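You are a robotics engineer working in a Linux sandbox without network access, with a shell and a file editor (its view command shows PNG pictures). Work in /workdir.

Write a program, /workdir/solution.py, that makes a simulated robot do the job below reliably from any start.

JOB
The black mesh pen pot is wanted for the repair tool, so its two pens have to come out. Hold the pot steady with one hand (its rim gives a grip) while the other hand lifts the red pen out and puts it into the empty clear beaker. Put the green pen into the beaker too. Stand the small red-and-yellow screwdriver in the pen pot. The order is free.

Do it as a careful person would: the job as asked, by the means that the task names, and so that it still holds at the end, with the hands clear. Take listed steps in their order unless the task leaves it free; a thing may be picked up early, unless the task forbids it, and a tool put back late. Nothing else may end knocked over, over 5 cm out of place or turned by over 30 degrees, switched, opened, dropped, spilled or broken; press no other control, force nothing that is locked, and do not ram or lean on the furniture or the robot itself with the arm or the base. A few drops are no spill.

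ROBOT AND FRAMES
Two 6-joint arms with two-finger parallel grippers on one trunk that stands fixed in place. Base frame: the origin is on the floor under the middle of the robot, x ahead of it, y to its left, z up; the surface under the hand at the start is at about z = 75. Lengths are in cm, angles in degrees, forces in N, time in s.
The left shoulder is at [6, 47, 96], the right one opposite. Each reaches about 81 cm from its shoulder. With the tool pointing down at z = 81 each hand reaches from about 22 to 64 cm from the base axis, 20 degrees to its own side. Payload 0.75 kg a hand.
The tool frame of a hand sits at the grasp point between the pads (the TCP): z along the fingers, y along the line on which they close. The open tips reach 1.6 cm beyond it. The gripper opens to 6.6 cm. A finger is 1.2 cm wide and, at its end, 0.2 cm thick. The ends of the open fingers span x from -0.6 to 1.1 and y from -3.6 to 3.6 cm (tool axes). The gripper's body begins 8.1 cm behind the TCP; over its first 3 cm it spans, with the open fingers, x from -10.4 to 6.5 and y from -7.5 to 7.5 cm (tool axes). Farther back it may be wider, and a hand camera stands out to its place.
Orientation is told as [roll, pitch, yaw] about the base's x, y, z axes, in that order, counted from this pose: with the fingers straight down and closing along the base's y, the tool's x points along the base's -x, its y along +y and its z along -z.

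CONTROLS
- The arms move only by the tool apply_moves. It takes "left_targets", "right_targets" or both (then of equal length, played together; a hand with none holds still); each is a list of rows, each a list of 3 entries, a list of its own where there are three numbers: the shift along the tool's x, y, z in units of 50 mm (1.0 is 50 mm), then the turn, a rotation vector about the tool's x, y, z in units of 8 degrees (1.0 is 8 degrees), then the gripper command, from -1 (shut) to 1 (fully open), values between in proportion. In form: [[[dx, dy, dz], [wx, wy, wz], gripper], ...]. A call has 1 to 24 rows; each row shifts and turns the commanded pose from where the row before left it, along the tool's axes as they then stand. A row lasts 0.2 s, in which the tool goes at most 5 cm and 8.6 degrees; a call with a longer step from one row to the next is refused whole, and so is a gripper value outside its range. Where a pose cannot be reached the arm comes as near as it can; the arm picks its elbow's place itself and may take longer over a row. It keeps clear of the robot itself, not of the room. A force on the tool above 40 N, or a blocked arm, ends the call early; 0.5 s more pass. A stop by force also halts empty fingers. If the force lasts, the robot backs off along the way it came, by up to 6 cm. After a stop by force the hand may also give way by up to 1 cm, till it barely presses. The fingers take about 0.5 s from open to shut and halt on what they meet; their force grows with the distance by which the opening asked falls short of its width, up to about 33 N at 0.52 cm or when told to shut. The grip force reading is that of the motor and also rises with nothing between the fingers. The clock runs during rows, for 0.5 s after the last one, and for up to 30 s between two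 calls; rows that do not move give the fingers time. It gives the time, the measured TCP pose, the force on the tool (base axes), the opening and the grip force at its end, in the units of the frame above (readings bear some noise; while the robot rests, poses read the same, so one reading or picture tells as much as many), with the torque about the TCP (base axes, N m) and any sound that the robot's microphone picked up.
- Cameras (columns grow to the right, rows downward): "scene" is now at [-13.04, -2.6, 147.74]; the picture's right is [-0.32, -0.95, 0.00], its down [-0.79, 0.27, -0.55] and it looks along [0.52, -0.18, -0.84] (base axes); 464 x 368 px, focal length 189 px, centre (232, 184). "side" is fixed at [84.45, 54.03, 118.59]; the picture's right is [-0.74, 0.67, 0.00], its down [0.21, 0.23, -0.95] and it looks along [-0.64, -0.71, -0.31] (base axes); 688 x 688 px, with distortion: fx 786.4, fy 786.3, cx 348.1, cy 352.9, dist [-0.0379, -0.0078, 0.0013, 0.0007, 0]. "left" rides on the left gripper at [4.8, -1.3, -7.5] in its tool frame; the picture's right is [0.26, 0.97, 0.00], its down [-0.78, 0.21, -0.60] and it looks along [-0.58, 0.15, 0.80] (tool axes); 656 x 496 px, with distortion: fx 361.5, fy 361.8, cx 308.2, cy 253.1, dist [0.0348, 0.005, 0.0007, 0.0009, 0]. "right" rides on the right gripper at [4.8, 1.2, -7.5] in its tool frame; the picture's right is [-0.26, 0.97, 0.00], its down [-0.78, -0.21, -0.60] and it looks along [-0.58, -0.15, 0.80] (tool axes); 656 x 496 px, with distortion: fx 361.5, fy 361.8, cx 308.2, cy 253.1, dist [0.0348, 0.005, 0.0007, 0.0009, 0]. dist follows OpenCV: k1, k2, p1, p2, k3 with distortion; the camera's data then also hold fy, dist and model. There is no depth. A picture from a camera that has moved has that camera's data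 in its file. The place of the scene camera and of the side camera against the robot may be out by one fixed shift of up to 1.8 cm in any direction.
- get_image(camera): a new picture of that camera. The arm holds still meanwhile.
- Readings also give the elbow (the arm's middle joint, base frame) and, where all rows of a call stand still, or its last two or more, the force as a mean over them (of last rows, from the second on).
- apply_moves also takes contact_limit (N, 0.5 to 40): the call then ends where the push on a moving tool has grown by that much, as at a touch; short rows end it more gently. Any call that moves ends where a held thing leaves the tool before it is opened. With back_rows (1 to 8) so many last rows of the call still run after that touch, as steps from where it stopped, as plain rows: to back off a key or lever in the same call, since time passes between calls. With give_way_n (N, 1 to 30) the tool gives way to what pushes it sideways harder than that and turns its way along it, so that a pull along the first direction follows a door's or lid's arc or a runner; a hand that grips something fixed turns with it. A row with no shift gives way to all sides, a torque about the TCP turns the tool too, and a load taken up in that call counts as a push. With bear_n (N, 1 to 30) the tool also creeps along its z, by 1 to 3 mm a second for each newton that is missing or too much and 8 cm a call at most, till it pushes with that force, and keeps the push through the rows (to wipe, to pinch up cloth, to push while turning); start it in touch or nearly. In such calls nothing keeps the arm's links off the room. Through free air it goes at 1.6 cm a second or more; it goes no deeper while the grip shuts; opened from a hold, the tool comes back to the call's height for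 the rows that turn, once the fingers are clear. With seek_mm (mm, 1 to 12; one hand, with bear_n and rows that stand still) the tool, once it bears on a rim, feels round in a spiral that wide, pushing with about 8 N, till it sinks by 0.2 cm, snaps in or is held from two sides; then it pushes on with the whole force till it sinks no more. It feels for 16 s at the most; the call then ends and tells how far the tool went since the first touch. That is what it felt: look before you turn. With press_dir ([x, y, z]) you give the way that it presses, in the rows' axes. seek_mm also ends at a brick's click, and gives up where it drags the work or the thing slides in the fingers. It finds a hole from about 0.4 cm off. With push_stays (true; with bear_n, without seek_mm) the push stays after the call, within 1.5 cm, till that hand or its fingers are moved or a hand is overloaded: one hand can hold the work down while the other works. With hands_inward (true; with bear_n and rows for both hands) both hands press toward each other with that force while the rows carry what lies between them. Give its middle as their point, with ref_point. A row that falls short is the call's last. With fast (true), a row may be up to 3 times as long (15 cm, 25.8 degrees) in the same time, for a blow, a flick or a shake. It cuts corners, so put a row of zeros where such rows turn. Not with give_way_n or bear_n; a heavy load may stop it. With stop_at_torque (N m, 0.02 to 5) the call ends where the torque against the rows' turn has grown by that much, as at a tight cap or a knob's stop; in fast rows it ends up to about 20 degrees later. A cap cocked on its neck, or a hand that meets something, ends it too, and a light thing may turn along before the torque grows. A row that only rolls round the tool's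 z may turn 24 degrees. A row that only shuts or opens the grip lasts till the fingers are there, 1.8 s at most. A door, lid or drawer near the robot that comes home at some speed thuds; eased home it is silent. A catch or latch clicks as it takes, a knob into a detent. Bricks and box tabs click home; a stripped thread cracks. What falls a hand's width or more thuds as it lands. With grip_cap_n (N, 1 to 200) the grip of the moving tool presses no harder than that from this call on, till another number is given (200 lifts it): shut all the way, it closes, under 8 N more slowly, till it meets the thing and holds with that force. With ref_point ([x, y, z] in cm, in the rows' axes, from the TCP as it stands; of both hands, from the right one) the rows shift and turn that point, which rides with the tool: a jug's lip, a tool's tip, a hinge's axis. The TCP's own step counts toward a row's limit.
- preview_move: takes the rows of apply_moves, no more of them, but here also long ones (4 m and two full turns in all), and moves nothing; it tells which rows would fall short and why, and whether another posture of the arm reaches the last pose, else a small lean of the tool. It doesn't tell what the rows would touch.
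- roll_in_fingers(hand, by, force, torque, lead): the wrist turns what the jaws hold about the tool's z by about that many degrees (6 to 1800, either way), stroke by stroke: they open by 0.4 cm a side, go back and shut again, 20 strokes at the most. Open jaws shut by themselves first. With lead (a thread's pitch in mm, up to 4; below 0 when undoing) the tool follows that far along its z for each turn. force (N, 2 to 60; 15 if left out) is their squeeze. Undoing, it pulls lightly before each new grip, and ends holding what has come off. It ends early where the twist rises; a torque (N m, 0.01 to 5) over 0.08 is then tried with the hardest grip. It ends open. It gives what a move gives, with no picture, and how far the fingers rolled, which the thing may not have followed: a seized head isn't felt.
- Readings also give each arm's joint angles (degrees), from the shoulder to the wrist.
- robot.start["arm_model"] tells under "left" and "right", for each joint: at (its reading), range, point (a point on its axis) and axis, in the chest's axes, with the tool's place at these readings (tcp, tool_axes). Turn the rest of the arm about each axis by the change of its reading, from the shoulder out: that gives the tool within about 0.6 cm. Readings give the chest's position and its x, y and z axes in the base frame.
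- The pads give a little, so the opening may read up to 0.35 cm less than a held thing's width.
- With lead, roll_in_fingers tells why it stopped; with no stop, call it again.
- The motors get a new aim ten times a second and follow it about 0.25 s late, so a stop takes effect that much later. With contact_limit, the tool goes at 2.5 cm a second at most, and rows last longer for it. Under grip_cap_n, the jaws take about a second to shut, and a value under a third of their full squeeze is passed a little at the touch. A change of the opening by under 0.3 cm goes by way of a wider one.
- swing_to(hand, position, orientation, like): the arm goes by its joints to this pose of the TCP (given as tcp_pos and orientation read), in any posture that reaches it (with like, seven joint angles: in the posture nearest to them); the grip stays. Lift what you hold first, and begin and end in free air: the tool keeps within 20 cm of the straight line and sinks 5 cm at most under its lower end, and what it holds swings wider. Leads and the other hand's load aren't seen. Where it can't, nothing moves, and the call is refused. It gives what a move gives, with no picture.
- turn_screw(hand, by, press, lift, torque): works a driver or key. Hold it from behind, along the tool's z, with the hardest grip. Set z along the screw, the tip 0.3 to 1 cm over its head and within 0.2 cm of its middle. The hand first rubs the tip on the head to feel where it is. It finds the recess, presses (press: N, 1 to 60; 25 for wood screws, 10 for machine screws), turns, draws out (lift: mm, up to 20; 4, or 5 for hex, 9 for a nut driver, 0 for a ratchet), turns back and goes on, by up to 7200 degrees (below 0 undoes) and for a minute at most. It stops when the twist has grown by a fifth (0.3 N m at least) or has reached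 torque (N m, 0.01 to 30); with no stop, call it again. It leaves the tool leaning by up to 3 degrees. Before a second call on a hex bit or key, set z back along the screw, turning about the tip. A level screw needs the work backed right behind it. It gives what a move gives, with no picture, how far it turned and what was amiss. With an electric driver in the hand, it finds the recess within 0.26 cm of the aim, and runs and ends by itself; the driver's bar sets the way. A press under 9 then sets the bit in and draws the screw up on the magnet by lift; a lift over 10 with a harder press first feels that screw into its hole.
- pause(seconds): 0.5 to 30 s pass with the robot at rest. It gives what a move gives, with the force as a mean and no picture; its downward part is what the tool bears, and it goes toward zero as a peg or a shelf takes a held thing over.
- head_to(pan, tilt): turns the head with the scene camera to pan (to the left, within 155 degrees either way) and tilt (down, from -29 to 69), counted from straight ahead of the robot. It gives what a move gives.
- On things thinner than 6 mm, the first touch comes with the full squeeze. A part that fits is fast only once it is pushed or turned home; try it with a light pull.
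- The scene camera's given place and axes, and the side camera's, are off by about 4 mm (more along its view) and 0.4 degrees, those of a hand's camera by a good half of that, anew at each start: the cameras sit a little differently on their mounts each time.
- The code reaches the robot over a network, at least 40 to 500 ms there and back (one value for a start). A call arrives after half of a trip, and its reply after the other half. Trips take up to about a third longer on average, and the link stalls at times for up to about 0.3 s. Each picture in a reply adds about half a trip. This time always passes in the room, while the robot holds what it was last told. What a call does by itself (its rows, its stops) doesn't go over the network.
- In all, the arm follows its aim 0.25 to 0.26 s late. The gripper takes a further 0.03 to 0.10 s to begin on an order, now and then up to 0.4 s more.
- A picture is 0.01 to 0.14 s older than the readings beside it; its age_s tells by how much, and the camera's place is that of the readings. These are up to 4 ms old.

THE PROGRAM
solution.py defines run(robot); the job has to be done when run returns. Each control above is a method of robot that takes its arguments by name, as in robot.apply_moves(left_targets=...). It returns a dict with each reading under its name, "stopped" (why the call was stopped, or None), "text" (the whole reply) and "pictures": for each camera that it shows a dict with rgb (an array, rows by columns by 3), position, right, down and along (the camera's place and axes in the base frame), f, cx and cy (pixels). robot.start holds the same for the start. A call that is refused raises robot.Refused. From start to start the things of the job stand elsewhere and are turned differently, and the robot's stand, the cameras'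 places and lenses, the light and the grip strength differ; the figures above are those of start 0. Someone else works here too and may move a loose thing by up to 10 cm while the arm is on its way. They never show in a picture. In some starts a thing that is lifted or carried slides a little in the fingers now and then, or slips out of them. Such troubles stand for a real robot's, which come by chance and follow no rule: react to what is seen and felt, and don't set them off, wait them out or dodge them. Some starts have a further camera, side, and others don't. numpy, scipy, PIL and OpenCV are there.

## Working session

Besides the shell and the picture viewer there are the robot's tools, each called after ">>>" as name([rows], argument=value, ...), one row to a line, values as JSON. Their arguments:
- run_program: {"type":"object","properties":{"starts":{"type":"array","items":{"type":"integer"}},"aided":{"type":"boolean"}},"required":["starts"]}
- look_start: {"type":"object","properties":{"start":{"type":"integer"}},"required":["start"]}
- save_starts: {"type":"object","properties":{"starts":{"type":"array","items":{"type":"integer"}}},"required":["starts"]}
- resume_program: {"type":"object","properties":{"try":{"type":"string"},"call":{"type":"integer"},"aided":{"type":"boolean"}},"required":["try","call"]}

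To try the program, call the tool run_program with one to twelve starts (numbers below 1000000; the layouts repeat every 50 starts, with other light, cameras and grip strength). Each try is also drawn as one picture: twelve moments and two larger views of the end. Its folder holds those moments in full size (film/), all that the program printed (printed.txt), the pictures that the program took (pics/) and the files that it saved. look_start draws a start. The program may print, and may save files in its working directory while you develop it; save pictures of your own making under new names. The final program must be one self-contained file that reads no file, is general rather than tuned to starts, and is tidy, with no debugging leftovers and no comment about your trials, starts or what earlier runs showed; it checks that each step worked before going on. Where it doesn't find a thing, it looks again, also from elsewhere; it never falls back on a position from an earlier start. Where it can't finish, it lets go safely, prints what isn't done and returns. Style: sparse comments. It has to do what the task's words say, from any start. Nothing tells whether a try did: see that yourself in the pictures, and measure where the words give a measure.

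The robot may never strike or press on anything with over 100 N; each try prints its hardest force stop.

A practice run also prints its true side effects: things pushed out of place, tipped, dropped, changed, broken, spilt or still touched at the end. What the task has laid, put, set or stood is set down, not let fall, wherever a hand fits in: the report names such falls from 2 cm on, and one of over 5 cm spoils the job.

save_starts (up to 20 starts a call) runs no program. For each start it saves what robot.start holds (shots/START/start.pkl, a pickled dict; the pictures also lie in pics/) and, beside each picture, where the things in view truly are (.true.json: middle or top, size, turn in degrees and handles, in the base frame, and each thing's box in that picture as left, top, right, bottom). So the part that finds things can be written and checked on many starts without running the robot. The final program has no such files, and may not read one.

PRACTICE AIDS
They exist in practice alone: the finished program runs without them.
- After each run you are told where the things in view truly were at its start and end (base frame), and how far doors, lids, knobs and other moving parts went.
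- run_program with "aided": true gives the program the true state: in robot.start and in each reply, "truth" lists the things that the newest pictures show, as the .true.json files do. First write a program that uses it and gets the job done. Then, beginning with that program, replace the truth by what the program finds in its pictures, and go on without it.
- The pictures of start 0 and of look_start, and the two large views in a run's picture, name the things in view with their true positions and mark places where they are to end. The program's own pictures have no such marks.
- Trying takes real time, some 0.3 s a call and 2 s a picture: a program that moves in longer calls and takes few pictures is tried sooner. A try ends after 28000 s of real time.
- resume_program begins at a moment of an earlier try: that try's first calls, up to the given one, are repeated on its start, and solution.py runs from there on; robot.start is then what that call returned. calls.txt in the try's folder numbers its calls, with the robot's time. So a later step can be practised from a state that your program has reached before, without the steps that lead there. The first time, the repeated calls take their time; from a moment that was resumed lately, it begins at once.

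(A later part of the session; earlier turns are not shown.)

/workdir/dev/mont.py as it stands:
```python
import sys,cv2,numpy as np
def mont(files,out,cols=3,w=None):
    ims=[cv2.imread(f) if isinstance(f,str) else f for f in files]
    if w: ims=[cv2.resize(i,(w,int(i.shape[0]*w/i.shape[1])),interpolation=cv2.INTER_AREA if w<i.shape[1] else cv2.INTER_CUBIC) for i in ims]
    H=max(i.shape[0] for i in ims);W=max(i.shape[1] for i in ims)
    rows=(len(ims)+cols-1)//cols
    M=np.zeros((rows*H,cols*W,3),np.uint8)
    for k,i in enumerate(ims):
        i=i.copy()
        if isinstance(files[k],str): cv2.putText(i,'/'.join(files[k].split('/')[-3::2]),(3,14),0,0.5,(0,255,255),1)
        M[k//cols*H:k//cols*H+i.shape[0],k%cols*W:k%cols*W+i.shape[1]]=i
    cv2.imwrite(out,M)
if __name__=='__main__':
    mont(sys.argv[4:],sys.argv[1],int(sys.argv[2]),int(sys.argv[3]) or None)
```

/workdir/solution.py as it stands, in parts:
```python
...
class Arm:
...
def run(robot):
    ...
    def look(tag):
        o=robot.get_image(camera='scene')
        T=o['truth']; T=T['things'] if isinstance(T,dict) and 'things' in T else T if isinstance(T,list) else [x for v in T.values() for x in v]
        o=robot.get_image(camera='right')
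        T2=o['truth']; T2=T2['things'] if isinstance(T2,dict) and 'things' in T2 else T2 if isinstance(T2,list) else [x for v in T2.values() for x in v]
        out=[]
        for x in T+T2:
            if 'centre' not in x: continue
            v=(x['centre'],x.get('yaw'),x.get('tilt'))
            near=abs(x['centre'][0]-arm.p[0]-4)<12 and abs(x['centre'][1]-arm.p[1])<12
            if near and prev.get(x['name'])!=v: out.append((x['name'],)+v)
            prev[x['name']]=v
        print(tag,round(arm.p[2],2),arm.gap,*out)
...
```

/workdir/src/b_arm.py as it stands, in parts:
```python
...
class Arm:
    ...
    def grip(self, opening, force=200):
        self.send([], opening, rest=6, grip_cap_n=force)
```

>>> resume_program(try="044_start211", call=128, aided=true)

```text
start 211: the program ran to its end; ended at 312 s after 8 calls; force stops 0; side effects: screwdriver is still touched; screwdriver cap is still touched; picture: runs/045_start211/film.png
truly, at the start (base frame, cm): pen pot middle [25.4, 3.3, 79.9], turned 118.0 degrees; pen middle [25.8, 4.3, 81.4], turned 118.0 degrees; beaker top [32.3, 24.1, 75.4], turned 70.0 degrees; pen middle [24.2, 3.4, 81.4], turned 115.0 degrees; red screwdriver middle [53.1, -7.2, 75.7], turned -151.0 degrees; pen pot top [25.4, 3.3, 75.4], turned 118.0 degrees; thumb stick middle [42.6, 3.0, 78.2], turned to -0.0 degrees (shut 0.0, open 20.0); ribbon cable middle [45.4, 0.7, 77.7], turned to 0.1 degrees (shut 0.0, open 50.0); ribbon loop middle [47.1, -0.3, 78.1], turned to -0.0 degrees (shut 0.0, open 50.0); flex contact pad middle [49.6, -2.7, 78.3], turned to 1.5 degrees (shut 0.0, open 50.0); worn battery pack middle [41.8, 0.6, 75.3], turned -34.0 degrees; pair of tweezers middle [43.2, -14.9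, 75.5], turned -134.0 degrees; tweezer leg middle [42.8, -16.1, 75.5], turned to -0.0 degrees (shut 0.0, open 4.0); swivel cap middle [47.9, -10.1, 75.8], turned to -0.0 degrees (shut 0.0, open 360.0); thumb stick middle [48.7, 6.1, 78.3], turned to -0.0 degrees (shut 0.0, open 20.0); opened gamepad middle [46.6, 3.3, 76.6], turned -90.0 degrees
truly, at the end (base frame, cm): pen pot middle [25.2, 3.3, 79.9], turned 117.0 degrees; pen middle [32.6, 22.8, 81.6], turned -128.0 degrees; beaker top [32.3, 24.1, 75.4], turned 70.0 degrees; pen middle [31.0, 25.8, 82.3], turned 129.0 degrees; red screwdriver middle [53.6, -6.7, 78.1], turned -151.0 degrees; pen pot top [25.2, 3.3, 75.4], turned 117.0 degrees; swivel cap middle [48.4, -9.6, 78.0], turned to -0.5 degrees (shut 0.0, open 360.0); inner frame middle [49.3, -14.3, 75.7], turned -123.0 degrees; flex contact pad middle [49.6, -2.7, 78.3], turned to 1.5 degrees (shut 0.0, open 50.0); hinge pin middle [53.6, -5.1, 75.1], turned -109.0 degrees; ribbon loop middle [47.1, -0.3, 78.1], turned to -0.0 degrees (shut 0.0, open 50.0); shoulder trigger middle [56.7, -6.5, 75.7], turned -94.0 degrees; small button middle [57.2, -12.3, 75.3], turned -90.0 degrees; tweezer leg middle [42.8, -16.1, 75.5], turned to -0.0 degrees (shut 0.0, open 4.0); pair of tweezers middle [43.2, -14.9, 75.5], turned -134.0 degrees; torn rubber dome middle [58.2, -8.5, 75.3], turned -90.0 degrees
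truly, parts that move: thumb stick turns from 0 (shut) to 20 (open) degrees: -0 at the start, -0 to -0 on the way, -0 at the end; ribbon cable turns from 0 (shut) to 50 (open) degrees: 0.1 at the start, 0.1 to 0.1 on the way, 0.1 at the end; ribbon loop turns from 0 (shut) to 50 (open) degrees: -0 at the start, -0 to -0 on the way, -0 at the end; flex contact pad turns from 0 (shut) to 50 (open) degrees: 1.5 at the start, 1.5 to 1.5 on the way, 1.5 at the end; tweezer leg turns from 0 (shut) to 4 (open) degrees: -0 at the start, -0 to -0 on the way, -0 at the end; swivel cap turns from 0 (shut) to 360 (open) degrees: -0 at the start, -0.5 to -0 on the way, -0.5 at the end; thumb stick turns from 0 (shut) to 20 (open) degrees: -0 at the start, -0 to -0 on the way, -0 at the end; test key slides from 0 (shut) to 2 (open) mm: -0 at the start, -0 to -0 on the way, -0 at the end
z0 [48.44 -9.99 76.42] [-8.2, -8.0, 3.9] [0.3, 24.2, -148.9]
start 76.42 2.2 ('red screwdriver', [53.1, -7.2, 75.7], -151.0, 1) ('swivel cap', [47.9, -10.1, 75.8], None, None) ('inner frame', [49.3, -14.3, 75.7], -123.0, 0) ('hinge pin', [53.6, -5.1, 75.1], -109.0, 0) ('flex contact pad', [49.6, -2.7, 78.3], None, None) ('tweezer leg', [42.8, -16.1, 75.5], None, None) ('pair of tweezers', [43.2, -14.9, 75.5], -134.0, 0) ('small button', [57.2, -12.3, 75.3], -90.0, 0) ('shoulder trigger', [56.7, -6.3, 75.7], -91.0, 0) ('ribbon loop', [47.1, -0.3, 78.1], None, None) ('torn rubber dome', [58.2, -8.5, 75.3], -90.0, 0)
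grip 76.42 1.16 ('red screwdriver', [53.1, -7.2, 75.7], -151.0, 0) ('shoulder trigger', [56.7, -6.5, 75.7], -94.0, 0)
lift 78.52 1.16 ('red screwdriver', [53.6, -6.7, 78.1], -151.0, 2) ('swivel cap', [48.4, -9.6, 77.9], None, None) ('swivel cap', [48.4, -9.6, 78.0], None, None)
```

```bash
cd /workdir && sed -e "/arm.grip(0); look/d" -e "/arm.heave(2.2); look/d" dev/x_p1.py > dev/x_p0.py && cat src/a_base.py src/b_arm.py dev/x_p0.py > solution.py; python dev/mont.py /tmp/m.png 3 656 runs/045_start211/pics/*right.png runs/044_start211/pics/138_right.png runs/044_start211/pics/161_right.png
```

```text
(no output)
```

>>> resume_program(try="044_start211", call=129, aided=true)

```text
start 211: the program ran to its end; ended at 306 s after 2 calls; force stops 0; side effects: rubber dome tipped; trigger right was pushed out of place; screwdriver is still touched; screwdriver cap is still touched; picture: runs/046_start211/film.png
truly, at the start (base frame, cm): pen pot middle [25.4, 3.3, 79.9], turned 118.0 degrees; pen middle [25.8, 4.3, 81.4], turned 118.0 degrees; beaker top [32.3, 24.1, 75.4], turned 70.0 degrees; pen middle [24.2, 3.4, 81.4], turned 115.0 degrees; red screwdriver middle [53.1, -7.2, 75.7], turned -151.0 degrees; pen pot top [25.4, 3.3, 75.4], turned 118.0 degrees; thumb stick middle [42.6, 3.0, 78.2], turned to -0.0 degrees (shut 0.0, open 20.0); ribbon cable middle [45.4, 0.7, 77.7], turned to 0.1 degrees (shut 0.0, open 50.0); ribbon loop middle [47.1, -0.3, 78.1], turned to -0.0 degrees (shut 0.0, open 50.0); flex contact pad middle [49.6, -2.7, 78.3], turned to 1.5 degrees (shut 0.0, open 50.0); worn battery pack middle [41.8, 0.6, 75.3], turned -34.0 degrees; pair of tweezers middle [43.2, -14.9, 75.5], turned -134.0 degrees; tweezer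 leg middle [42.8, -16.1, 75.5], turned to -0.0 degrees (shut 0.0, open 4.0); swivel cap middle [47.9, -10.1, 75.8], turned to -0.0 degrees (shut 0.0, open 360.0); thumb stick middle [48.7, 6.1, 78.3], turned to -0.0 degrees (shut 0.0, open 20.0); opened gamepad middle [46.6, 3.3, 76.6], turned -90.0 degrees
truly, at the end (base frame, cm): pen pot middle [25.2, 3.3, 79.9], turned 117.0 degrees; pen middle [32.6, 22.8, 81.6], turned -128.0 degrees; beaker top [32.3, 24.1, 75.4], turned 70.0 degrees; pen middle [31.0, 25.8, 82.3], turned 129.0 degrees; red screwdriver middle [53.1, -7.2, 75.7], turned -151.0 degrees; pen pot top [25.2, 3.3, 75.4], turned 117.0 degrees; swivel cap middle [47.9, -10.1, 75.8], turned to 2.3 degrees (shut 0.0, open 360.0); inner frame middle [49.3, -14.3, 75.7], turned -123.0 degrees; hinge pin middle [53.6, -5.1, 75.1], turned -109.0 degrees; flex contact pad middle [49.6, -2.7, 78.3], turned to 1.5 degrees (shut 0.0, open 50.0); tweezer leg middle [42.8, -16.1, 75.5], turned to -0.0 degrees (shut 0.0, open 4.0); pair of tweezers middle [43.2, -14.9, 75.5], turned -134.0 degrees; small button middle [57.2, -12.4, 75.3], turned -93.0 degrees; ribbon loop middle [47.1, -0.3, 78.1], turned to -0.0 degrees (shut 0.0, open 50.0); shoulder trigger middle [57.3, -6.7, 75.7], turned -50.0 degrees; torn rubber dome middle [58.6, -9.3, 75.4], turned -122.0 degrees
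truly, parts that move: thumb stick turns from 0 (shut) to 20 (open) degrees: -0 at the start, -0 to -0 on the way, -0 at the end; ribbon cable turns from 0 (shut) to 50 (open) degrees: 0.1 at the start, 0.1 to 0.1 on the way, 0.1 at the end; ribbon loop turns from 0 (shut) to 50 (open) degrees: -0 at the start, -0 to -0 on the way, -0 at the end; flex contact pad turns from 0 (shut) to 50 (open) degrees: 1.5 at the start, 1.5 to 1.5 on the way, 1.5 at the end; tweezer leg turns from 0 (shut) to 4 (open) degrees: -0 at the start, -0 to -0 on the way, -0 at the end; swivel cap turns from 0 (shut) to 360 (open) degrees: -0 at the start, -0 to 2.3 on the way, 2.3 at the end; thumb stick turns from 0 (shut) to 20 (open) degrees: -0 at the start, -0 to -0 on the way, -0 at the end
z0 [48.44 -9.96 76.43] [-0.6, -0.6, 4.1] [0.4, 24.3, -148.9]
start 76.43 1.16 ('red screwdriver', [53.1, -7.2, 75.7], -151.0, 3) ('swivel cap', [47.9, -10.1, 75.8], None, None) ('inner frame', [49.3, -14.3, 75.7], -123.0, 0) ('hinge pin', [53.6, -5.1, 75.1], -109.0, 2) ('flex contact pad', [49.6, -2.7, 78.3], None, None) ('tweezer leg', [42.8, -16.1, 75.5], None, None) ('pair of tweezers', [43.2, -14.9, 75.5], -134.0, 0) ('small button', [57.2, -12.4, 75.3], -93.0, 0) ('ribbon loop', [47.1, -0.3, 78.1], None, None) ('shoulder trigger', [57.3, -6.7, 75.7], -50.0, 0) ('torn rubber dome', [58.6, -9.3, 75.4], -122.0, 126)
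```

```bash
cd /workdir && cp dev/x_p0.py dev/x_p2.py && cat >> dev/x_p2.py <<'EOF'
    for F in (3,3,3,6,6,6,10,10,200,200):
        arm.grip(0,force=F); look('grip%d'%F)
        arm.grip(2.2); look('open')
EOF
sed -i "/o=robot.get_image(camera='scene')/,+1d; s/for x in T+T2:/for x in T2:/" dev/x_p2.py && cat src/a_base.py src/b_arm.py dev/x_p2.py > solution.py
```

```text
(no output)
```

>>> resume_program(try="044_start211", call=128, aided=true)

```text
start 211: the program ran to its end; ended at 362 s after 41 calls; force stops 0; side effects: trigger right tipped; bumper left tipped; screw tipped; screw tipped; screw tipped; screw tipped; picture: runs/047_start211/film.png
truly, at the start (base frame, cm): pen pot middle [25.4, 3.3, 79.9], turned 118.0 degrees; pen middle [25.8, 4.3, 81.4], turned 118.0 degrees; beaker top [32.3, 24.1, 75.4], turned 70.0 degrees; pen middle [24.2, 3.4, 81.4], turned 115.0 degrees; red screwdriver middle [53.1, -7.2, 75.7], turned -151.0 degrees; pen pot top [25.4, 3.3, 75.4], turned 118.0 degrees; thumb stick middle [42.6, 3.0, 78.2], turned to -0.0 degrees (shut 0.0, open 20.0); ribbon cable middle [45.4, 0.7, 77.7], turned to 0.1 degrees (shut 0.0, open 50.0); ribbon loop middle [47.1, -0.3, 78.1], turned to -0.0 degrees (shut 0.0, open 50.0); flex contact pad middle [49.6, -2.7, 78.3], turned to 1.5 degrees (shut 0.0, open 50.0); worn battery pack middle [41.8, 0.6, 75.3], turned -34.0 degrees; pair of tweezers middle [43.2, -14.9, 75.5], turned -134.0 degrees; tweezer leg middle [42.8, -16.1, 75.5], turned to -0.0 degrees (shut 0.0, open 4.0); swivel cap middle [47.9, -10.1, 75.8], turned to -0.0 degrees (shut 0.0, open 360.0); thumb stick middle [48.7, 6.1, 78.3], turned to -0.0 degrees (shut 0.0, open 20.0); opened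 gamepad middle [46.6, 3.3, 76.6], turned -90.0 degrees
truly, at the end (base frame, cm): pen pot middle [25.2, 3.3, 79.9], turned 117.0 degrees; pen middle [32.6, 22.8, 81.6], turned -128.0 degrees; beaker top [32.3, 24.1, 75.4], turned 70.0 degrees; pen middle [31.0, 25.8, 82.3], turned 129.0 degrees; red screwdriver middle [53.0, -7.9, 75.7], turned -156.0 degrees; pen pot top [25.2, 3.3, 75.4], turned 117.0 degrees; swivel cap middle [47.6, -10.4, 75.8], turned to 8.7 degrees (shut 0.0, open 360.0); inner frame middle [49.5, -14.6, 75.7], turned -125.0 degrees; flex contact pad middle [49.2, -3.1, 78.2], turned to 1.8 degrees (shut 0.0, open 50.0); shoulder trigger middle [56.6, -9.0, 75.7], turned -138.0 degrees; tweezer leg middle [42.8, -16.1, 75.5], turned to -0.0 degrees (shut 0.0, open 4.0); pair of tweezers middle [43.2, -14.9, 75.5], turned -133.0 degrees; ribbon loop middle [46.7, -0.7, 78.1], turned to -0.0 degrees (shut 0.0, open 50.0); torn rubber dome middle [58.4, -9.0, 75.3], turned 11.0 degrees; key board middle [50.2, 0.5, 77.2], turned -91.0 degrees; flex cable middle [52.4, -0.3, 78.1], turned to -0.4 degrees (shut 0.0, open 50.0)
truly, parts that move: thumb stick turns from 0 (shut) to 20 (open) degrees: -0 at the start, -0 to -0 on the way, -0 at the end; ribbon cable turns from 0 (shut) to 50 (open) degrees: 0.1 at the start, 0.1 to 0.1 on the way, 0.1 at the end; ribbon loop turns from 0 (shut) to 50 (open) degrees: -0 at the start, -0 to -0 on the way, -0 at the end; flex contact pad turns from 0 (shut) to 50 (open) degrees: 1.5 at the start, 1.5 to 1.9 on the way, 1.8 at the end; tweezer leg turns from 0 (shut) to 4 (open) degrees: -0 at the start, -0 to -0 on the way, -0 at the end; swivel cap turns from 0 (shut) to 360 (open) degrees: -0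 at the start, -0 to 9.9 on the way, 8.7 at the end; thumb stick turns from 0 (shut) to 20 (open) degrees: -0 at the start, -0 to -0 on the way, -0 at the end; flex cable turns from 0 (shut) to 50 (open) degrees: -0.4 at the start, -0.4 to -0.4 on the way, -0.4 at the end
ulder trigger', [56.8, -9.0, 75.8], -118.0, 96) ('ribbon loop', [46.9, -0.6, 78.1], None, None) ('torn rubber dome', [58.3, -9.0, 75.3], 12.0, 0) ('key board', [50.4, 0.6, 77.2], -90.0, 0) ('flex cable', [52.6, -0.2, 78.1], None, None)
grip10 76.34 1.21 ('red screwdriver', [53.0, -7.7, 75.8], -155.0, 2) ('swivel cap', [47.6, -10.2, 75.8], None, None) ('inner frame', [49.5, -14.6, 75.7], -124.0, 0) ('flex contact pad', [49.4, -2.9, 78.2], None, None) ('shoulder trigger', [56.6, -9.0, 75.8], -137.0, 89) ('torn rubber dome', [58.4, -9.0, 75.3], 13.0, 0) ('flex cable', [52.6, -0.1, 78.1], None, None)
open 76.34 2.2 ('red screwdriver', [53.1, -7.8, 75.7], -156.0, 4) ('inner frame', [49.6, -14.6, 75.7], -125.0, 0) ('shoulder trigger', [56.7, -9.0, 75.8], -137.0, 85) ('flex cable', [52.6, -0.2, 78.1], None, None)
grip200 76.33 1.12 ('red screwdriver', [52.9, -7.5, 75.8], -154.0, 5) ('swivel cap', [47.5, -10.1, 75.8], None, None) ('inner frame', [49.4, -14.5, 75.7], -123.0, 0) ('flex contact pad', [49.4, -2.8, 78.2], None, None) ('shoulder trigger', [56.5, -8.9, 75.7], -140.0, 88) ('ribbon loop', [46.9, -0.4, 78.1], None, None) ('key board', [50.4, 0.8, 77.2], -90.0, 0) ('flex cable', [52.6, 0.0, 78.1], None, None)
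open 76.34 2.22 ('red screwdriver', [53.0, -7.8, 75.7], -155.0, 8) ('swivel cap', [47.7, -10.3, 75.8], None, None) ('inner frame', [49.4, -14.5, 75.7], -124.0, 0) ('flex contact pad', [49.3, -2.9, 78.2], None, None) ('shoulder trigger', [56.7, -9.0, 75.7], -134.0, 85) ('ribbon loop', [46.8, -0.6, 78.1], None, None) ('key board', [50.4, 0.6, 77.2], -90.0, 0) ('flex cable', [52.5, -0.2, 78.1], None, None)
grip200 76.34 1.1 ('red screwdriver', [52.9, -7.6, 75.7], -155.0, 9) ('swivel cap', [47.5, -10.1, 75.8], None, None) ('inner frame', [49.4, -14.5, 75.7], -123.0, 0) ('flex contact pad', [49.3, -2.8, 78.2], None, None) ('shoulder trigger', [56.5, -8.9, 75.7], -138.0, 86) ('ribbon loop', [46.8, -0.5, 78.1], None, None) ('key board', [50.3, 0.7, 77.2], -91.0, 0) ('flex cable', [52.5, -0.1, 78.1], None, None)
open 76.33 2.18 ('red screwdriver', [53.0, -7.9, 75.7], -156.0, 9) ('swivel cap', [47.6, -10.4, 75.8], None, None) ('inner frame', [49.5, -14.6, 75.7], -125.0, 0) ('flex contact pad', [49.2, -3.1, 78.2], None, None) ('shoulder trigger', [56.6, -9.0, 75.7], -138.0, 87) ('ribbon loop', [46.7, -0.7, 78.1], None, None) ('torn rubber dome', [58.4, -9.0, 75.3], 11.0, 0) ('key board', [50.2, 0.5, 77.2], -91.0, 0) ('flex cable', [52.4, -0.3, 78.1], None, None)
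```

```bash
cd /workdir && python - <<'EOF'
import re
for l in open('runs/047_start211/printed.txt'):
    head=l.split('(')[0]
    it=re.findall(r"\('([^']*)', (\[[^\]]*\]), ([^,]*), ([^)]*)\)",l)
    print(head,*[f"{n.split()[-1][:5]}{c.replace(' ','')}{y}/{t}" for n,c,y,t in it if any(w in n for w in('screwd','trigg','dome','button','frame'))])
EOF
python dev/mont.py /tmp/m.png 4 480 $(ls runs/047_start211/pics/*right.png | tail -21 | head -12)
```

```text
z0 [48.44 -9.99 76.42] [-8.2, -8.0, 3.9] [0.3, 24.2, -148.9]

start 76.42 2.2  screw[53.1,-7.2,75.7]-151.0/1 frame[49.3,-14.3,75.7]-123.0/0 butto[57.2,-12.3,75.3]-90.0/0 trigg[56.7,-6.3,75.7]-91.0/0 dome[58.2,-8.5,75.3]-90.0/0
grip3 76.4 1.27  screw[53.1,-7.3,75.7]-151.0/1 trigg[56.7,-6.4,75.7]-91.0/0
open 76.35 2.18  screw[53.0,-7.1,75.7]-149.0/1 frame[49.3,-14.4,75.7]-123.0/0 trigg[56.9,-6.6,75.9]-112.0/59
grip3 76.39 1.23  screw[53.0,-7.2,75.7]-151.0/4 trigg[56.9,-6.6,75.8]-112.0/59
open 76.37 2.25  screw[53.0,-7.2,75.7]-151.0/3 frame[49.3,-14.4,75.7]-124.0/0
grip3 76.34 1.23  screw[53.0,-7.4,75.7]-152.0/5 frame[49.2,-14.3,75.7]-124.0/0 trigg[56.9,-6.7,75.7]-115.0/67 dome[58.1,-8.4,75.3]-90.0/0
open 76.34 2.25  screw[53.1,-7.5,75.7]-150.0/4 frame[49.4,-14.5,75.7]-125.0/0 trigg[57.1,-6.9,75.7]-115.0/70 butto[57.4,-12.4,75.3]-90.0/0 dome[58.2,-8.5,75.3]-89.0/0
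grip6 76.36 1.2  screw[53.1,-7.4,75.7]-152.0/3 frame[49.3,-14.4,75.7]-125.0/0 trigg[56.9,-6.8,75.7]-113.0/67 butto[57.3,-12.3,75.3]-90.0/0 dome[58.2,-8.5,75.3]-90.0/0
open 76.36 2.18  screw[52.9,-7.5,75.7]-151.0/2 frame[49.4,-14.5,75.7]-126.0/0 trigg[57.0,-6.8,75.7]-117.0/68 butto[57.4,-12.4,75.3]-90.0/0 dome[58.3,-8.6,75.3]-89.0/0
grip6 76.33 1.23  screw[52.9,-7.4,75.7]-152.0/1 frame[49.4,-14.3,75.7]-126.0/0 trigg[57.0,-6.7,75.7]-116.0/67 dome[58.2,-8.5,75.3]-89.0/0
open 76.33 2.21  screw[53.0,-7.6,75.7]-151.0/2 frame[49.5,-14.6,75.7]-126.0/0 trigg[57.1,-6.9,75.7]-115.0/67 butto[57.5,-12.5,75.3]-90.0/0 dome[58.3,-8.6,75.3]-88.0/0
grip6 76.32 1.21  screw[53.0,-7.4,75.7]-153.0/2 frame[49.5,-14.4,75.7]-126.0/0 trigg[57.1,-6.8,75.7]-120.0/75 butto[57.4,-12.4,75.3]-90.0/0 dome[58.3,-8.5,75.3]-89.0/0
open 76.34 2.2  screw[53.1,-7.6,75.7]-152.0/2 frame[49.6,-14.5,75.7]-127.0/0 trigg[57.2,-6.8,75.7]-120.0/75 butto[57.5,-12.5,75.5]-90.0/8 dome[58.4,-8.7,75.3]-89.0/1
grip10 76.34 1.2  screw[53.0,-7.5,75.7]-153.0/3 frame[49.5,-14.4,75.7]-126.0/0 trigg[57.2,-6.8,75.7]-121.0/77 butto[57.5,-12.4,75.3]-89.0/0 dome[58.3,-8.6,75.3]-90.0/0
open 76.37 2.18  screw[53.0,-7.8,75.7]-153.0/2 frame[49.5,-14.6,75.7]-125.0/0 trigg[56.8,-9.0,75.8]-118.0/96 dome[58.3,-9.0,75.3]12.0/0
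grip10 76.34 1.21  screw[53.0,-7.7,75.8]-155.0/2 frame[49.5,-14.6,75.7]-124.0/0 trigg[56.6,-9.0,75.8]-137.0/89 dome[58.4,-9.0,75.3]13.0/0
open 76.34 2.2  screw[53.1,-7.8,75.7]-156.0/4 frame[49.6,-14.6,75.7]-125.0/0 trigg[56.7,-9.0,75.8]-137.0/85
grip200 76.33 1.12  screw[52.9,-7.5,75.8]-154.0/5 frame[49.4,-14.5,75.7]-123.0/0 trigg[56.5,-8.9,75.7]-140.0/88
open 76.34 2.22  screw[53.0,-7.8,75.7]-155.0/8 frame[49.4,-14.5,75.7]-124.0/0 trigg[56.7,-9.0,75.7]-134.0/85
grip200 76.34 1.1  screw[52.9,-7.6,75.7]-155.0/9 frame[49.4,-14.5,75.7]-123.0/0 trigg[56.5,-8.9,75.7]-138.0/86
open 76.33 2.18  screw[53.0,-7.9,75.7]-156.0/9 frame[49.5,-14.6,75.7]-125.0/0 trigg[56.6,-9.0,75.7]-138.0/87 dome[58.4,-9.0,75.3]11.0/0
```

View /tmp/m.png

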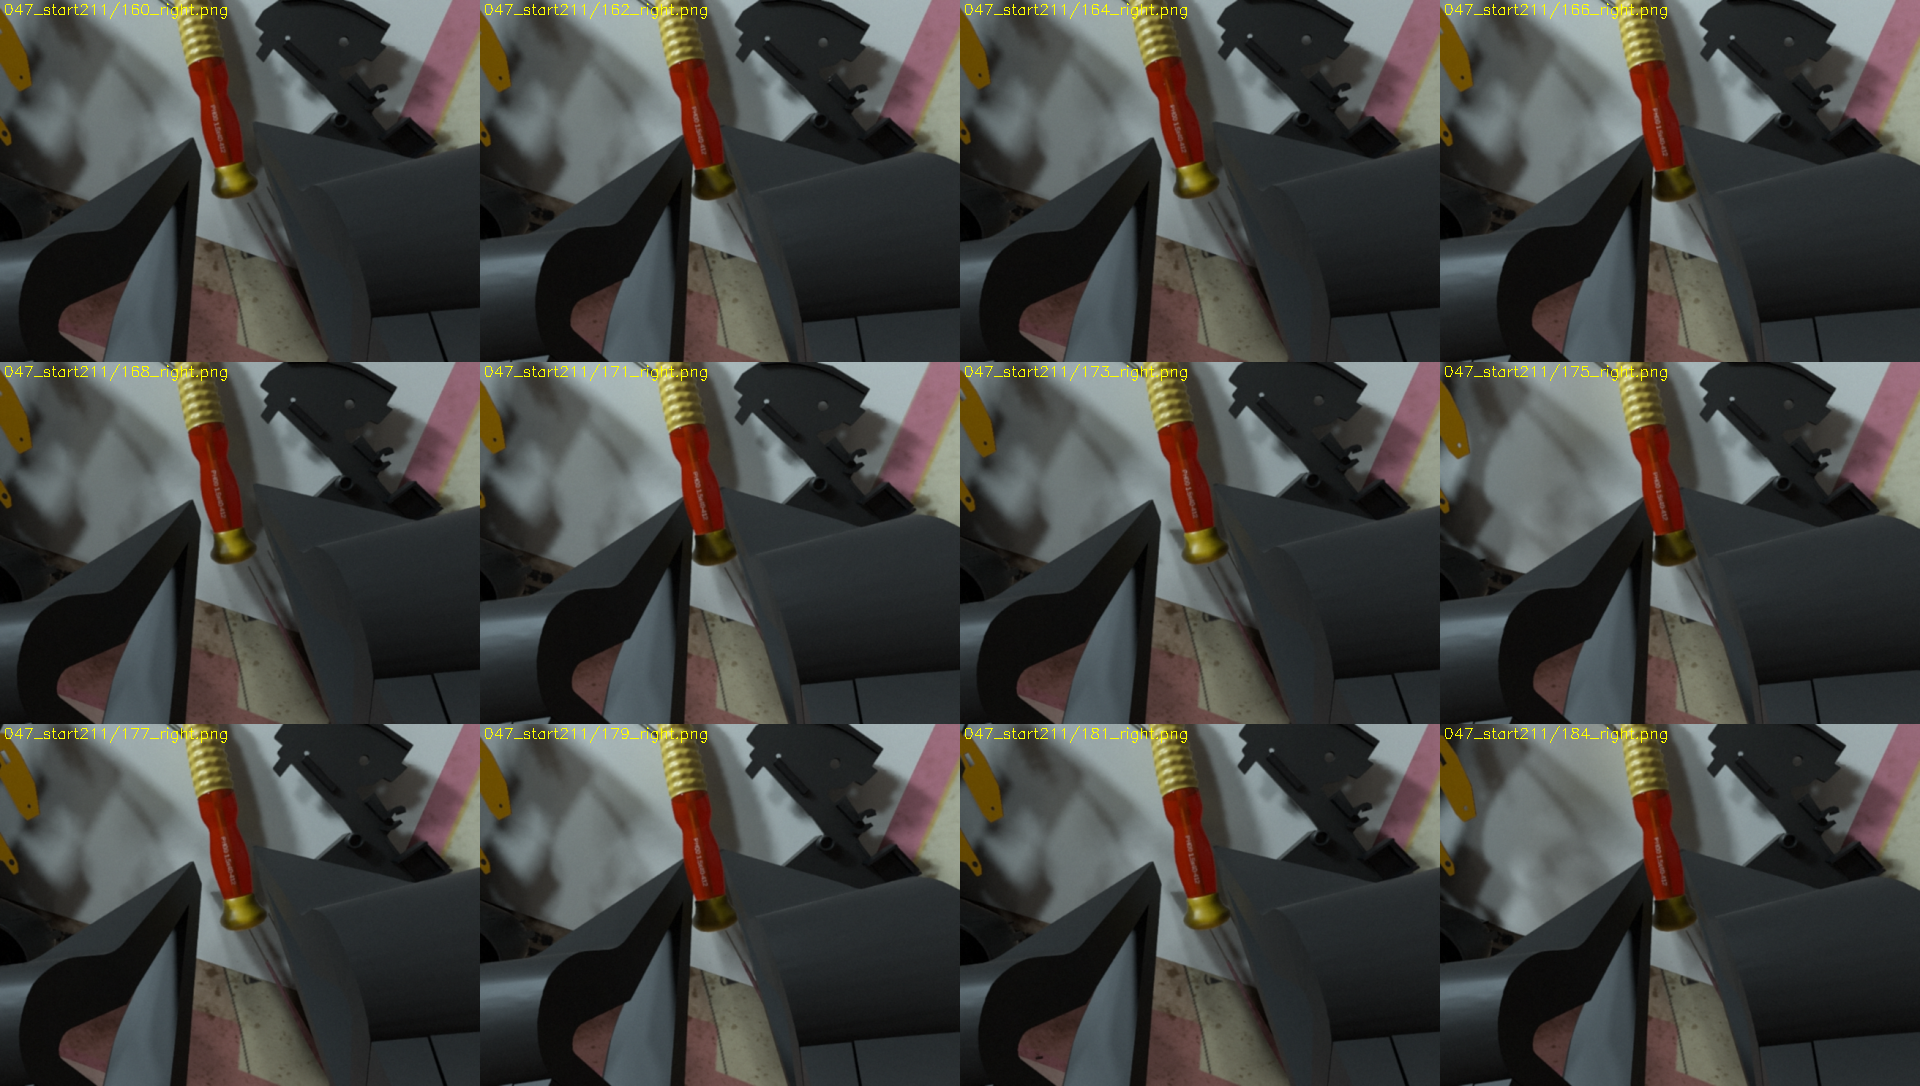

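```bash
cd /workdir && cat dev/rp.py dev/t_depth.py; cat src/f_rod.py
```

```text
from data import *
g=wrap.load(sorted(glob.glob('/workdir/src/*.py'))); globals().update(g)
def rviews(run,only=None):
    run=run if '/' in run else '/workdir/runs/'+run
    st,log=pickle.load(open(run+'/log.pkl','rb')); V=pickle.load(open(run+'/views.pkl','rb')); rb=types.SimpleNamespace(start=st)
    pics=[o for n,k,o in log if n=='get_image']; files=[f for f in sorted(glob.glob(run+'/pics/*.png')) if '/000_' not in f]
    for rec,o,f in zip(V,pics,files):
        if only and not only(rec): continue
        A={h:Arm(rb,h) for h in('left','right')}
        for h in A:
            vars(A[h]).update(rec['arms'][h]); l=A[h].load
            if l: A[h].load=mk(l[0]); A[h].load.foot,A[h].load.axis=l[1:]
        h=rec['arm']; pic=dict(o['pictures'][h]); pic['rgb']=cv2.imread(f)[...,::-1].copy()
        v=View(pic,A[h],A['left' if h=='right' else 'right']); v.rec=rec; v.arm=A[h]; v.n=rec['n']; v.truth=o.get('truth'); v.run=run.split('/')[-1]
        yield v
def mk(n): return {'red pen':lambda:pen('red pen',RED),'green pen':lambda:pen('green pen',GREEN),'screwdriver':screwdriver,'pen pot':pen_pot,'beaker':beaker}[n]()
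def vessel_of(v):
    f=[f for f in v.rec['fits'] if f[0] in('pen pot','beaker')][-1]; ve=mk(f[0]); ve.foot=f[1][:3]; return ve,f[1][3:]
names=lambda rec:[f[0] for f in rec['fits']]
from rp import *
import json
np.set_printoptions(precision=2,suppress=True,linewidth=200)
def load(arm,f,gap):
    pic={k:(np.array(v) if isinstance(v,list) else v) for k,v in json.load(open(f[:-4]+'.json')).items()}; pic['rgb']=cv2.imread(f)[...,::-1].copy()
    A=np.array([pic['right'],pic['down'],pic['along']]); arm.R=A.T@arm.sight; arm.p=pic['position']-arm.R@arm.lens; arm.gap=gap
    return pic
def height(arm,pic):
    v=View(pic,arm); rod=screwdriver(); x,q=rod.fit_lying(v,lambda s:norm(s[:,:2]-arm.p[:2],axis=1)<8); rod.put(x,None)
    low=(arm.p+arm.R@TIP)[2]-.5*abs(arm.R[2,0]); u=rod.at(9.5)[2]-rod.radius(9.5)
    return 'q %.2f tcp z %.2f under %.2f seem %.2f slope %.1f s %.1f'%(q,arm.p[2],u,low-u,np.degrees(np.arcsin(rod.axis[2])),(arm.p+arm.R@PINCH-rod.foot)@rod.axis)
if __name__=='__main__':
  for st,run,fs in((pickle.load(open('/workdir/shots/40/start.pkl','rb')),'040_start40',['040_start40/pics/256','040_start40/pics/258','040_start40/pics/260','041_start40/pics/268']),
              (pickle.load(open('/workdir/runs/032_start104/log.pkl','rb'))[0],'031_start104',['031_start104/pics/186','031_start104/pics/188','035_start104/pics/197','035_start104/pics/201'])):
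    arm=Arm(types.SimpleNamespace(start=st),'right'); o=[]
    for i in range(4): s=calibrate(arm,st['pictures']['right']); o.append(np.r_[arm.eye-arm.lens,s])
    print(run,'start',*o); eye,lens=arm.eye,arm.lens
    for f in fs: print(f,height(arm,load(arm,'/workdir/runs/'+f+'_right.png',2.2)))
    o=[]
    for f in sorted(glob.glob('/workdir/runs/'+run+'/pics/*right.png'))[1:]:
        s=calibrate(arm,load(arm,f,6.59)); o.append(np.r_[arm.eye-arm.lens,s])
    o=np.array(o); o=o[np.argsort(-o[:,3])][:7]; print(*o)
class Rod:
    """A pen or screwdriver, measured from the foot on which it is to stand.

    shape: (distance, radius); bands: (from, to, map that stands out there);
    borders: (distance, side on which the map is higher, map); metal, grips: (from, to).
    """

    def __init__(self, name, shape, bands, borders, metal, grips):
        self.name, self.shape, self.metal, self.grips = name, np.array(shape).T, metal, grips
        self.length, self.girth = shape[-1][0], self.shape[1].max()
        self.bands, self.free_gap = bands, 2 * self.girth + 0.9
        marks = [(s, turn, 0, channel) for a, b, channel in bands for turn in (-90, 90)
                 for s in np.linspace(a, b, int((b - a) / 0.4) + 1)]
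        marks += [(s, turn, side, channel) for s, side, channel in borders
                  for turn in (-24, -8, 8, 24)]
        self.marks = np.array(marks).T
        self.foot = self.axis = self.place = None

    def radius(self, s):
        return np.interp(s, *self.shape)

    def at(self, s):
        return self.foot + np.multiply.outer(s, self.axis)

    def spheres(self, count=12):
        s = np.linspace(0.3, self.length - 0.3, count)
        return np.c_[self.at(s), self.radius(s)]

    def outline(self, view, x, tilt):
        """Edge pixels for the foot at x[:3] and the axis through x[3:]."""
        s, turn, side, channel = self.marks[..., None]
        axis = unit(x[..., None, 3:] - x[..., None, :3])
        centre = x[..., None, :3] + s * axis
        across = unit(np.cross(axis, view.true_eye(tilt) - centre))
        radial = np.cos(turn * DEG) * np.cross(across, axis) + np.sin(turn * DEG) * across
        inward = np.where(side, side * axis, -radial)
        uv, normal = drawn(view, centre + self.radius(s) * radial, inward, tilt)
        return uv, normal, channel[:, 0].astype(int)

    def band(self, view, x, tilt, index=0):
        """For points along a band: whether they are in sight, and whether its colour is there."""
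        a, b, channel = self.bands[index]
        axis = unit(x[..., None, 3:] - x[..., None, :3])
        uv = view.pixels(x[..., None, :3] + np.linspace(a, b, 12)[:, None] * axis, tilt)
        return sample(view.free, uv), view.tint(uv, channel)

    def colour(self, view, x, tilt):
        free, tinted = self.band(view, x, tilt)
        share = dot(free, tinted) / np.maximum(free.sum(-1), 3)
        for index in range(1, len(self.bands)):
            free, tinted = self.band(view, x, tilt, index)
            share *= 1 - 0.7 * np.mean(free * (1 - tinted), axis=-1)
        return share

    def glint(self, view, x, tilt):
        """The share of the metal part that shows streaks along the rod."""
        points = x[:3] + np.linspace(*self.metal, 10)[:, None] * unit(x[3:] - x[:3])
        uv, width = view.pixels(points, tilt), 0.2 * view.scale(points[0])
        along = unit(uv[-1] - uv[0])
        across = along[::-1] * [1, -1]
        probes = uv + np.linspace(-width, width, 9)[:, None, None] * across
        slope = sample(view.slopes(0.5)[DARK], probes)
        streak = np.mean(abs(slope @ across) - abs(slope @ along), axis=0)
        return np.mean(np.clip(streak / 0.08, 0, 1) * sample(view.free, uv))

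    def contrast(self, view, guesses, tilt):
        """A rough score of each guess's edges."""
        scale = view.scale(np.median(guesses[:, 3:], axis=0))
        uv, normal, channel = self.outline(view, guesses, tilt)
        slopes, score = view.slopes(max(0.2 * scale, 1.5), WIRE * scale), 0
        for c in set(channel):
            pick = channel == c
            rise = dot(sample(slopes[c], uv[:, pick]), normal[:, pick])
            score = score + dot(np.tanh(rise / 0.12), sample(view.free, uv[:, pick]))
        return score

    def plausible(self, view, x, others):
        """Low for poses that are seen end on or that pass through other rods."""
        axis = unit(x[..., 3:] - x[..., :3])
        sine = norm(np.cross(axis, unit(view.eye - x[..., :3])), axis=-1)
        s = np.linspace(0.5, 0.85 * self.length, 24)[:, None]
        line = x[..., None, :3] + s * axis[..., None, :]
        weight = np.clip(sine / 0.4, 0.4, 1)
        for other in others:
            apart = distances(line, other.spheres(30)[:26, :3]).min((-1, -2))
            weight = weight * np.clip(apart / 0.75, 0.4, 1)
        return weight

    def fit(self, view, guesses, belief, tilt, others=()):
        """The best fit and its quality; belief(guess) gives a prior's mean and covariance."""
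        def outline(x):
            return self.outline(view, x, tilt)

        guesses = guesses[np.argsort(-self.colour(view, guesses, tilt))[:1500]]
        score = self.contrast(view, guesses, tilt) * self.plausible(view, guesses, others)
        scale = view.scale(np.median(guesses[:, 3:], axis=0))
        grain, fits = np.clip(scale / 18, 0.7, 1.6), []
        slopes = view.slopes(grain, WIRE * scale)
        for _ in range(10):
            guess = guesses[np.argmax(score)]
            score = score - 0.15 * score.max() * np.exp(-norm(guesses - guess, axis=1) / 2)
            prior, cov = belief(guess)
            x, _, matched, visible = fit_outline(outline, slopes, view.free, guess, prior, cov,
                                                 grain * np.array([5, 3.5, 2.5, 2.5]), 2.0)
            matched -= 0.5 * (x - prior) @ np.linalg.solve(cov, x - prior)
            matched *= self.colour(view, x, tilt) * self.plausible(view, x, others)
            fits.append((matched * (1 + self.glint(view, x, tilt)), matched / max(visible, 20), x))
        _, quality, x = max(fits, key=lambda fit: fit[0])
        return x, quality

    def fit_standing(self, view, vessel, tilt, others=()):
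        """The rod stands on the vessel's floor and leans on its rim."""
        n, level = 8000, min(vessel.height, self.length - 1.2)
        give = 0.12 if self.length > vessel.height + 3 else 0.8

        def belief(guess):
            along = np.r_[0, 0, 0, unit(np.cross(UP, guess[3:] - vessel.foot))]
            return guess, np.diag([0.6, 0.6, 0.2, give, give, 0.02]) ** 2 + np.outer(along, along)

        foot = disc(n, vessel.bore - self.radius(0) + 0.1) + (FLOOR + 0.1) * UP
        head = heading(azimuths(n)) * (vessel.bore - 1.15 * self.girth) + level * UP
        guesses = np.hstack([vessel.foot + foot, vessel.foot + head])
        return self.fit(view, guesses, belief, tilt, others)

    def fit_lying(self, view, allowed):
        """Guesses start from pixels of the rod's colour whose spots on the table are allowed."""
        a, b, channel = self.bands[0]
        tint = view.maps[channel] - cv2.blur(view.maps[channel], (61, 61))
        rows, columns = np.nonzero((tint > 0.5 * TINT[channel]) * view.free)
        spots = view.spots(np.c_[columns, rows], TABLE + self.radius(self.grips[0]))
        spots = spots[allowed(spots)]
        if not len(spots):
            return None, 0
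        cells = np.unique(np.round(spots / 0.3), axis=0) * 0.3
        n = min(60 * len(cells) + 4000, 40000)
        seeds = cells[RNG.integers(len(cells), size=n)] + RNG.uniform(-0.15, 0.15, (n, 3))
        seeds[:, 2] = spots[0, 2]
        axis = heading(azimuths(n))
        foot = seeds - RNG.triangular(a, (a + b) / 2, b, (n, 1)) * axis
        loose = np.kron(np.ones((2, 2)), np.diag([1, 1, 0.25])) + np.diag([0.5, 0.5, 0.2] * 2)
        return self.fit(view, np.hstack([foot, foot + self.length * axis]),
                        lambda guess: (guess, loose), np.zeros(3))

    def fit_held(self, view, like):
        """Its pose in the tool frame, slid or swung from that of `like`, and its cover there."""
        s = (PINCH - like.foot) @ like.axis
        sigma, fits = [0.3, 0.2, 3 * DEG, 1 * DEG], []
        for spreads in ((1.5, 0.4), (6, 1.5, 0.4)):
            best = np.zeros(4)
            for spread in spreads:
                change = best + spread * RNG.normal(size=(1000, 4)) * RNG.uniform(size=(1000, 4))
                change[:2] = np.zeros(4), best
                slide, aside, swing, skew = (change * sigma).T[..., None]
                axis = about(1, swing[:, 0]) @ like.axis + skew * [0, 1, 0]
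                foot = like.at(s) + aside * np.cross(like.axis, [0, 1, 0]) - (s + slide) * axis
                cover = self.cover(view, view.p + foot @ view.R.T, axis @ view.R.T)
                doubt = np.sum(np.log1p(change[:, ::2] ** 2) + change[:, 1::2] ** 2 / 2, axis=1)
                score = cover - (1.5 + 0.01 * abs(cover)) * (doubt + 2 * (doubt > 0))
                k = np.argmax(score)
                best = change[k]
            fits.append((score[k], np.r_[foot[k], foot[k] + axis[k]], cover[k]))
        return max(fits, key=lambda fit: fit[0])[1:]

    def cover(self, view, foot, axis):
        """The length in pixels over which the bands stand out from both sides, less the rest."""
        across = unit(np.cross(axis, view.eye - foot))[:, None]
        offsets, total = np.array([-0.6, 0, 0.6, -1.8, 1.8])[:, None, None, None] * across, 0
        offsets[:3] += 0.85 * np.cross(across, axis[:, None])
        for a, b, channel in self.bands:
            if channel != DARK:
                s = np.linspace(a - 0.2, b + 0.2, 24)[:, None]
                uv = view.pixels(foot[:, None] + s * axis[:, None] + self.radius(s) * offsets)
                tint = sample(view.maps[channel] - view.levels[channel], uv) / TINT[channel]
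                beside = tint[3:].max(0, initial=0)
                tint = np.clip((tint[:3] - beside) / np.maximum(1 - beside, 0.4), 0, 1)
                vote = np.maximum(2 * tint - 1, -sample(view.free, uv[:3]))
                total = total + dot(vote, norm(np.gradient(uv[:3], axis=2), axis=-1)).mean(0)
        return total

    def carried(self, pivot):
        """A copy of the rod as it would sit in the fingers."""
        rod = copy(self)
        rod.axis = -heading(0, pivot)
        rod.foot = PINCH - self.grips[1] * rod.axis
        return rod

    def put(self, x, place):
        self.foot, self.axis, self.place = x[:3], unit(x[3:] - x[:3]), place


def track(view, rods, tilt, spread):
    """Shift standing rods as one onto their edges; returns the share of those that were seen."""
    def outline(shift):
        parts = [rod.outline(view, x + shift, tilt) for rod, x in zip(rods, ends)]
        return [np.concatenate(part) for part in zip(*parts)]

    ends = [rod.at([0, 11]).ravel() for rod in rods]
    along = np.r_[0, 0, 0, unit(np.cross(UP, ends[0][3:] - rods[0].place.foot))]
    cov = spread ** 2 * (np.diag([1, 1, 0.5, 0.4, 0.4, 0.1]) ** 2 + np.outer(along, along))
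    shifts = RNG.multivariate_normal(np.zeros(6), cov, 800)
    score = sum(rod.contrast(view, x + shifts, tilt) for rod, x in zip(rods, ends))
    start = shifts[np.argmax(score - 0.3 * dot(shifts @ np.linalg.inv(cov), shifts))]
    slopes = view.slopes(1.5, WIRE * view.scale(ends[0][3:]))
    shift, _, matched, visible = fit_outline(outline, slopes, view.free, start, np.zeros(6), cov,
                                             (5, 4, 4), 2.0)
    for rod, x in zip(rods, ends):
        rod.put(x + shift, rod.place)
    return matched / max(visible, 12)


def pen(name, channel):
    return Rod(name, [(0, 0.42), (4, 0.5), (8.7, 0.48), (12.1, 0.42), (12.2, 0.33), (14.2, 0.08)],
               [(0.5, 8.4, channel), (9, 11.9, DARK)], [(0.1, 1, channel), (8.7, -1, channel)],
               (12.4, 13.8), (9.2, 12.2))


def screwdriver():
    shape = [(0, 0.12), (3.75, 0.14), (3.8, 0.33), (4.5, 0.42), (4.6, 0.53), (5.8, 0.65),
             (7.6, 0.65), (8.15, 0.5), (8.8, 0.62), (9.4, 0.66), (10, 0.62), (10.65, 0.52),
             (11.05, 0.68), (11.35, 0.87), (11.65, 0.6)]
    return Rod("screwdriver", shape,
               [(7.2, 10.45, RED), (4.1, 6.95, YELLOW), (11.35, 11.35, YELLOW)],
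               [(3.8, 1, RED), (4.55, -1, RED), (7.07, 1, RED), (10.65, -1, RED)],
               (0.5, 3.5), (9.3, 9.6))
```

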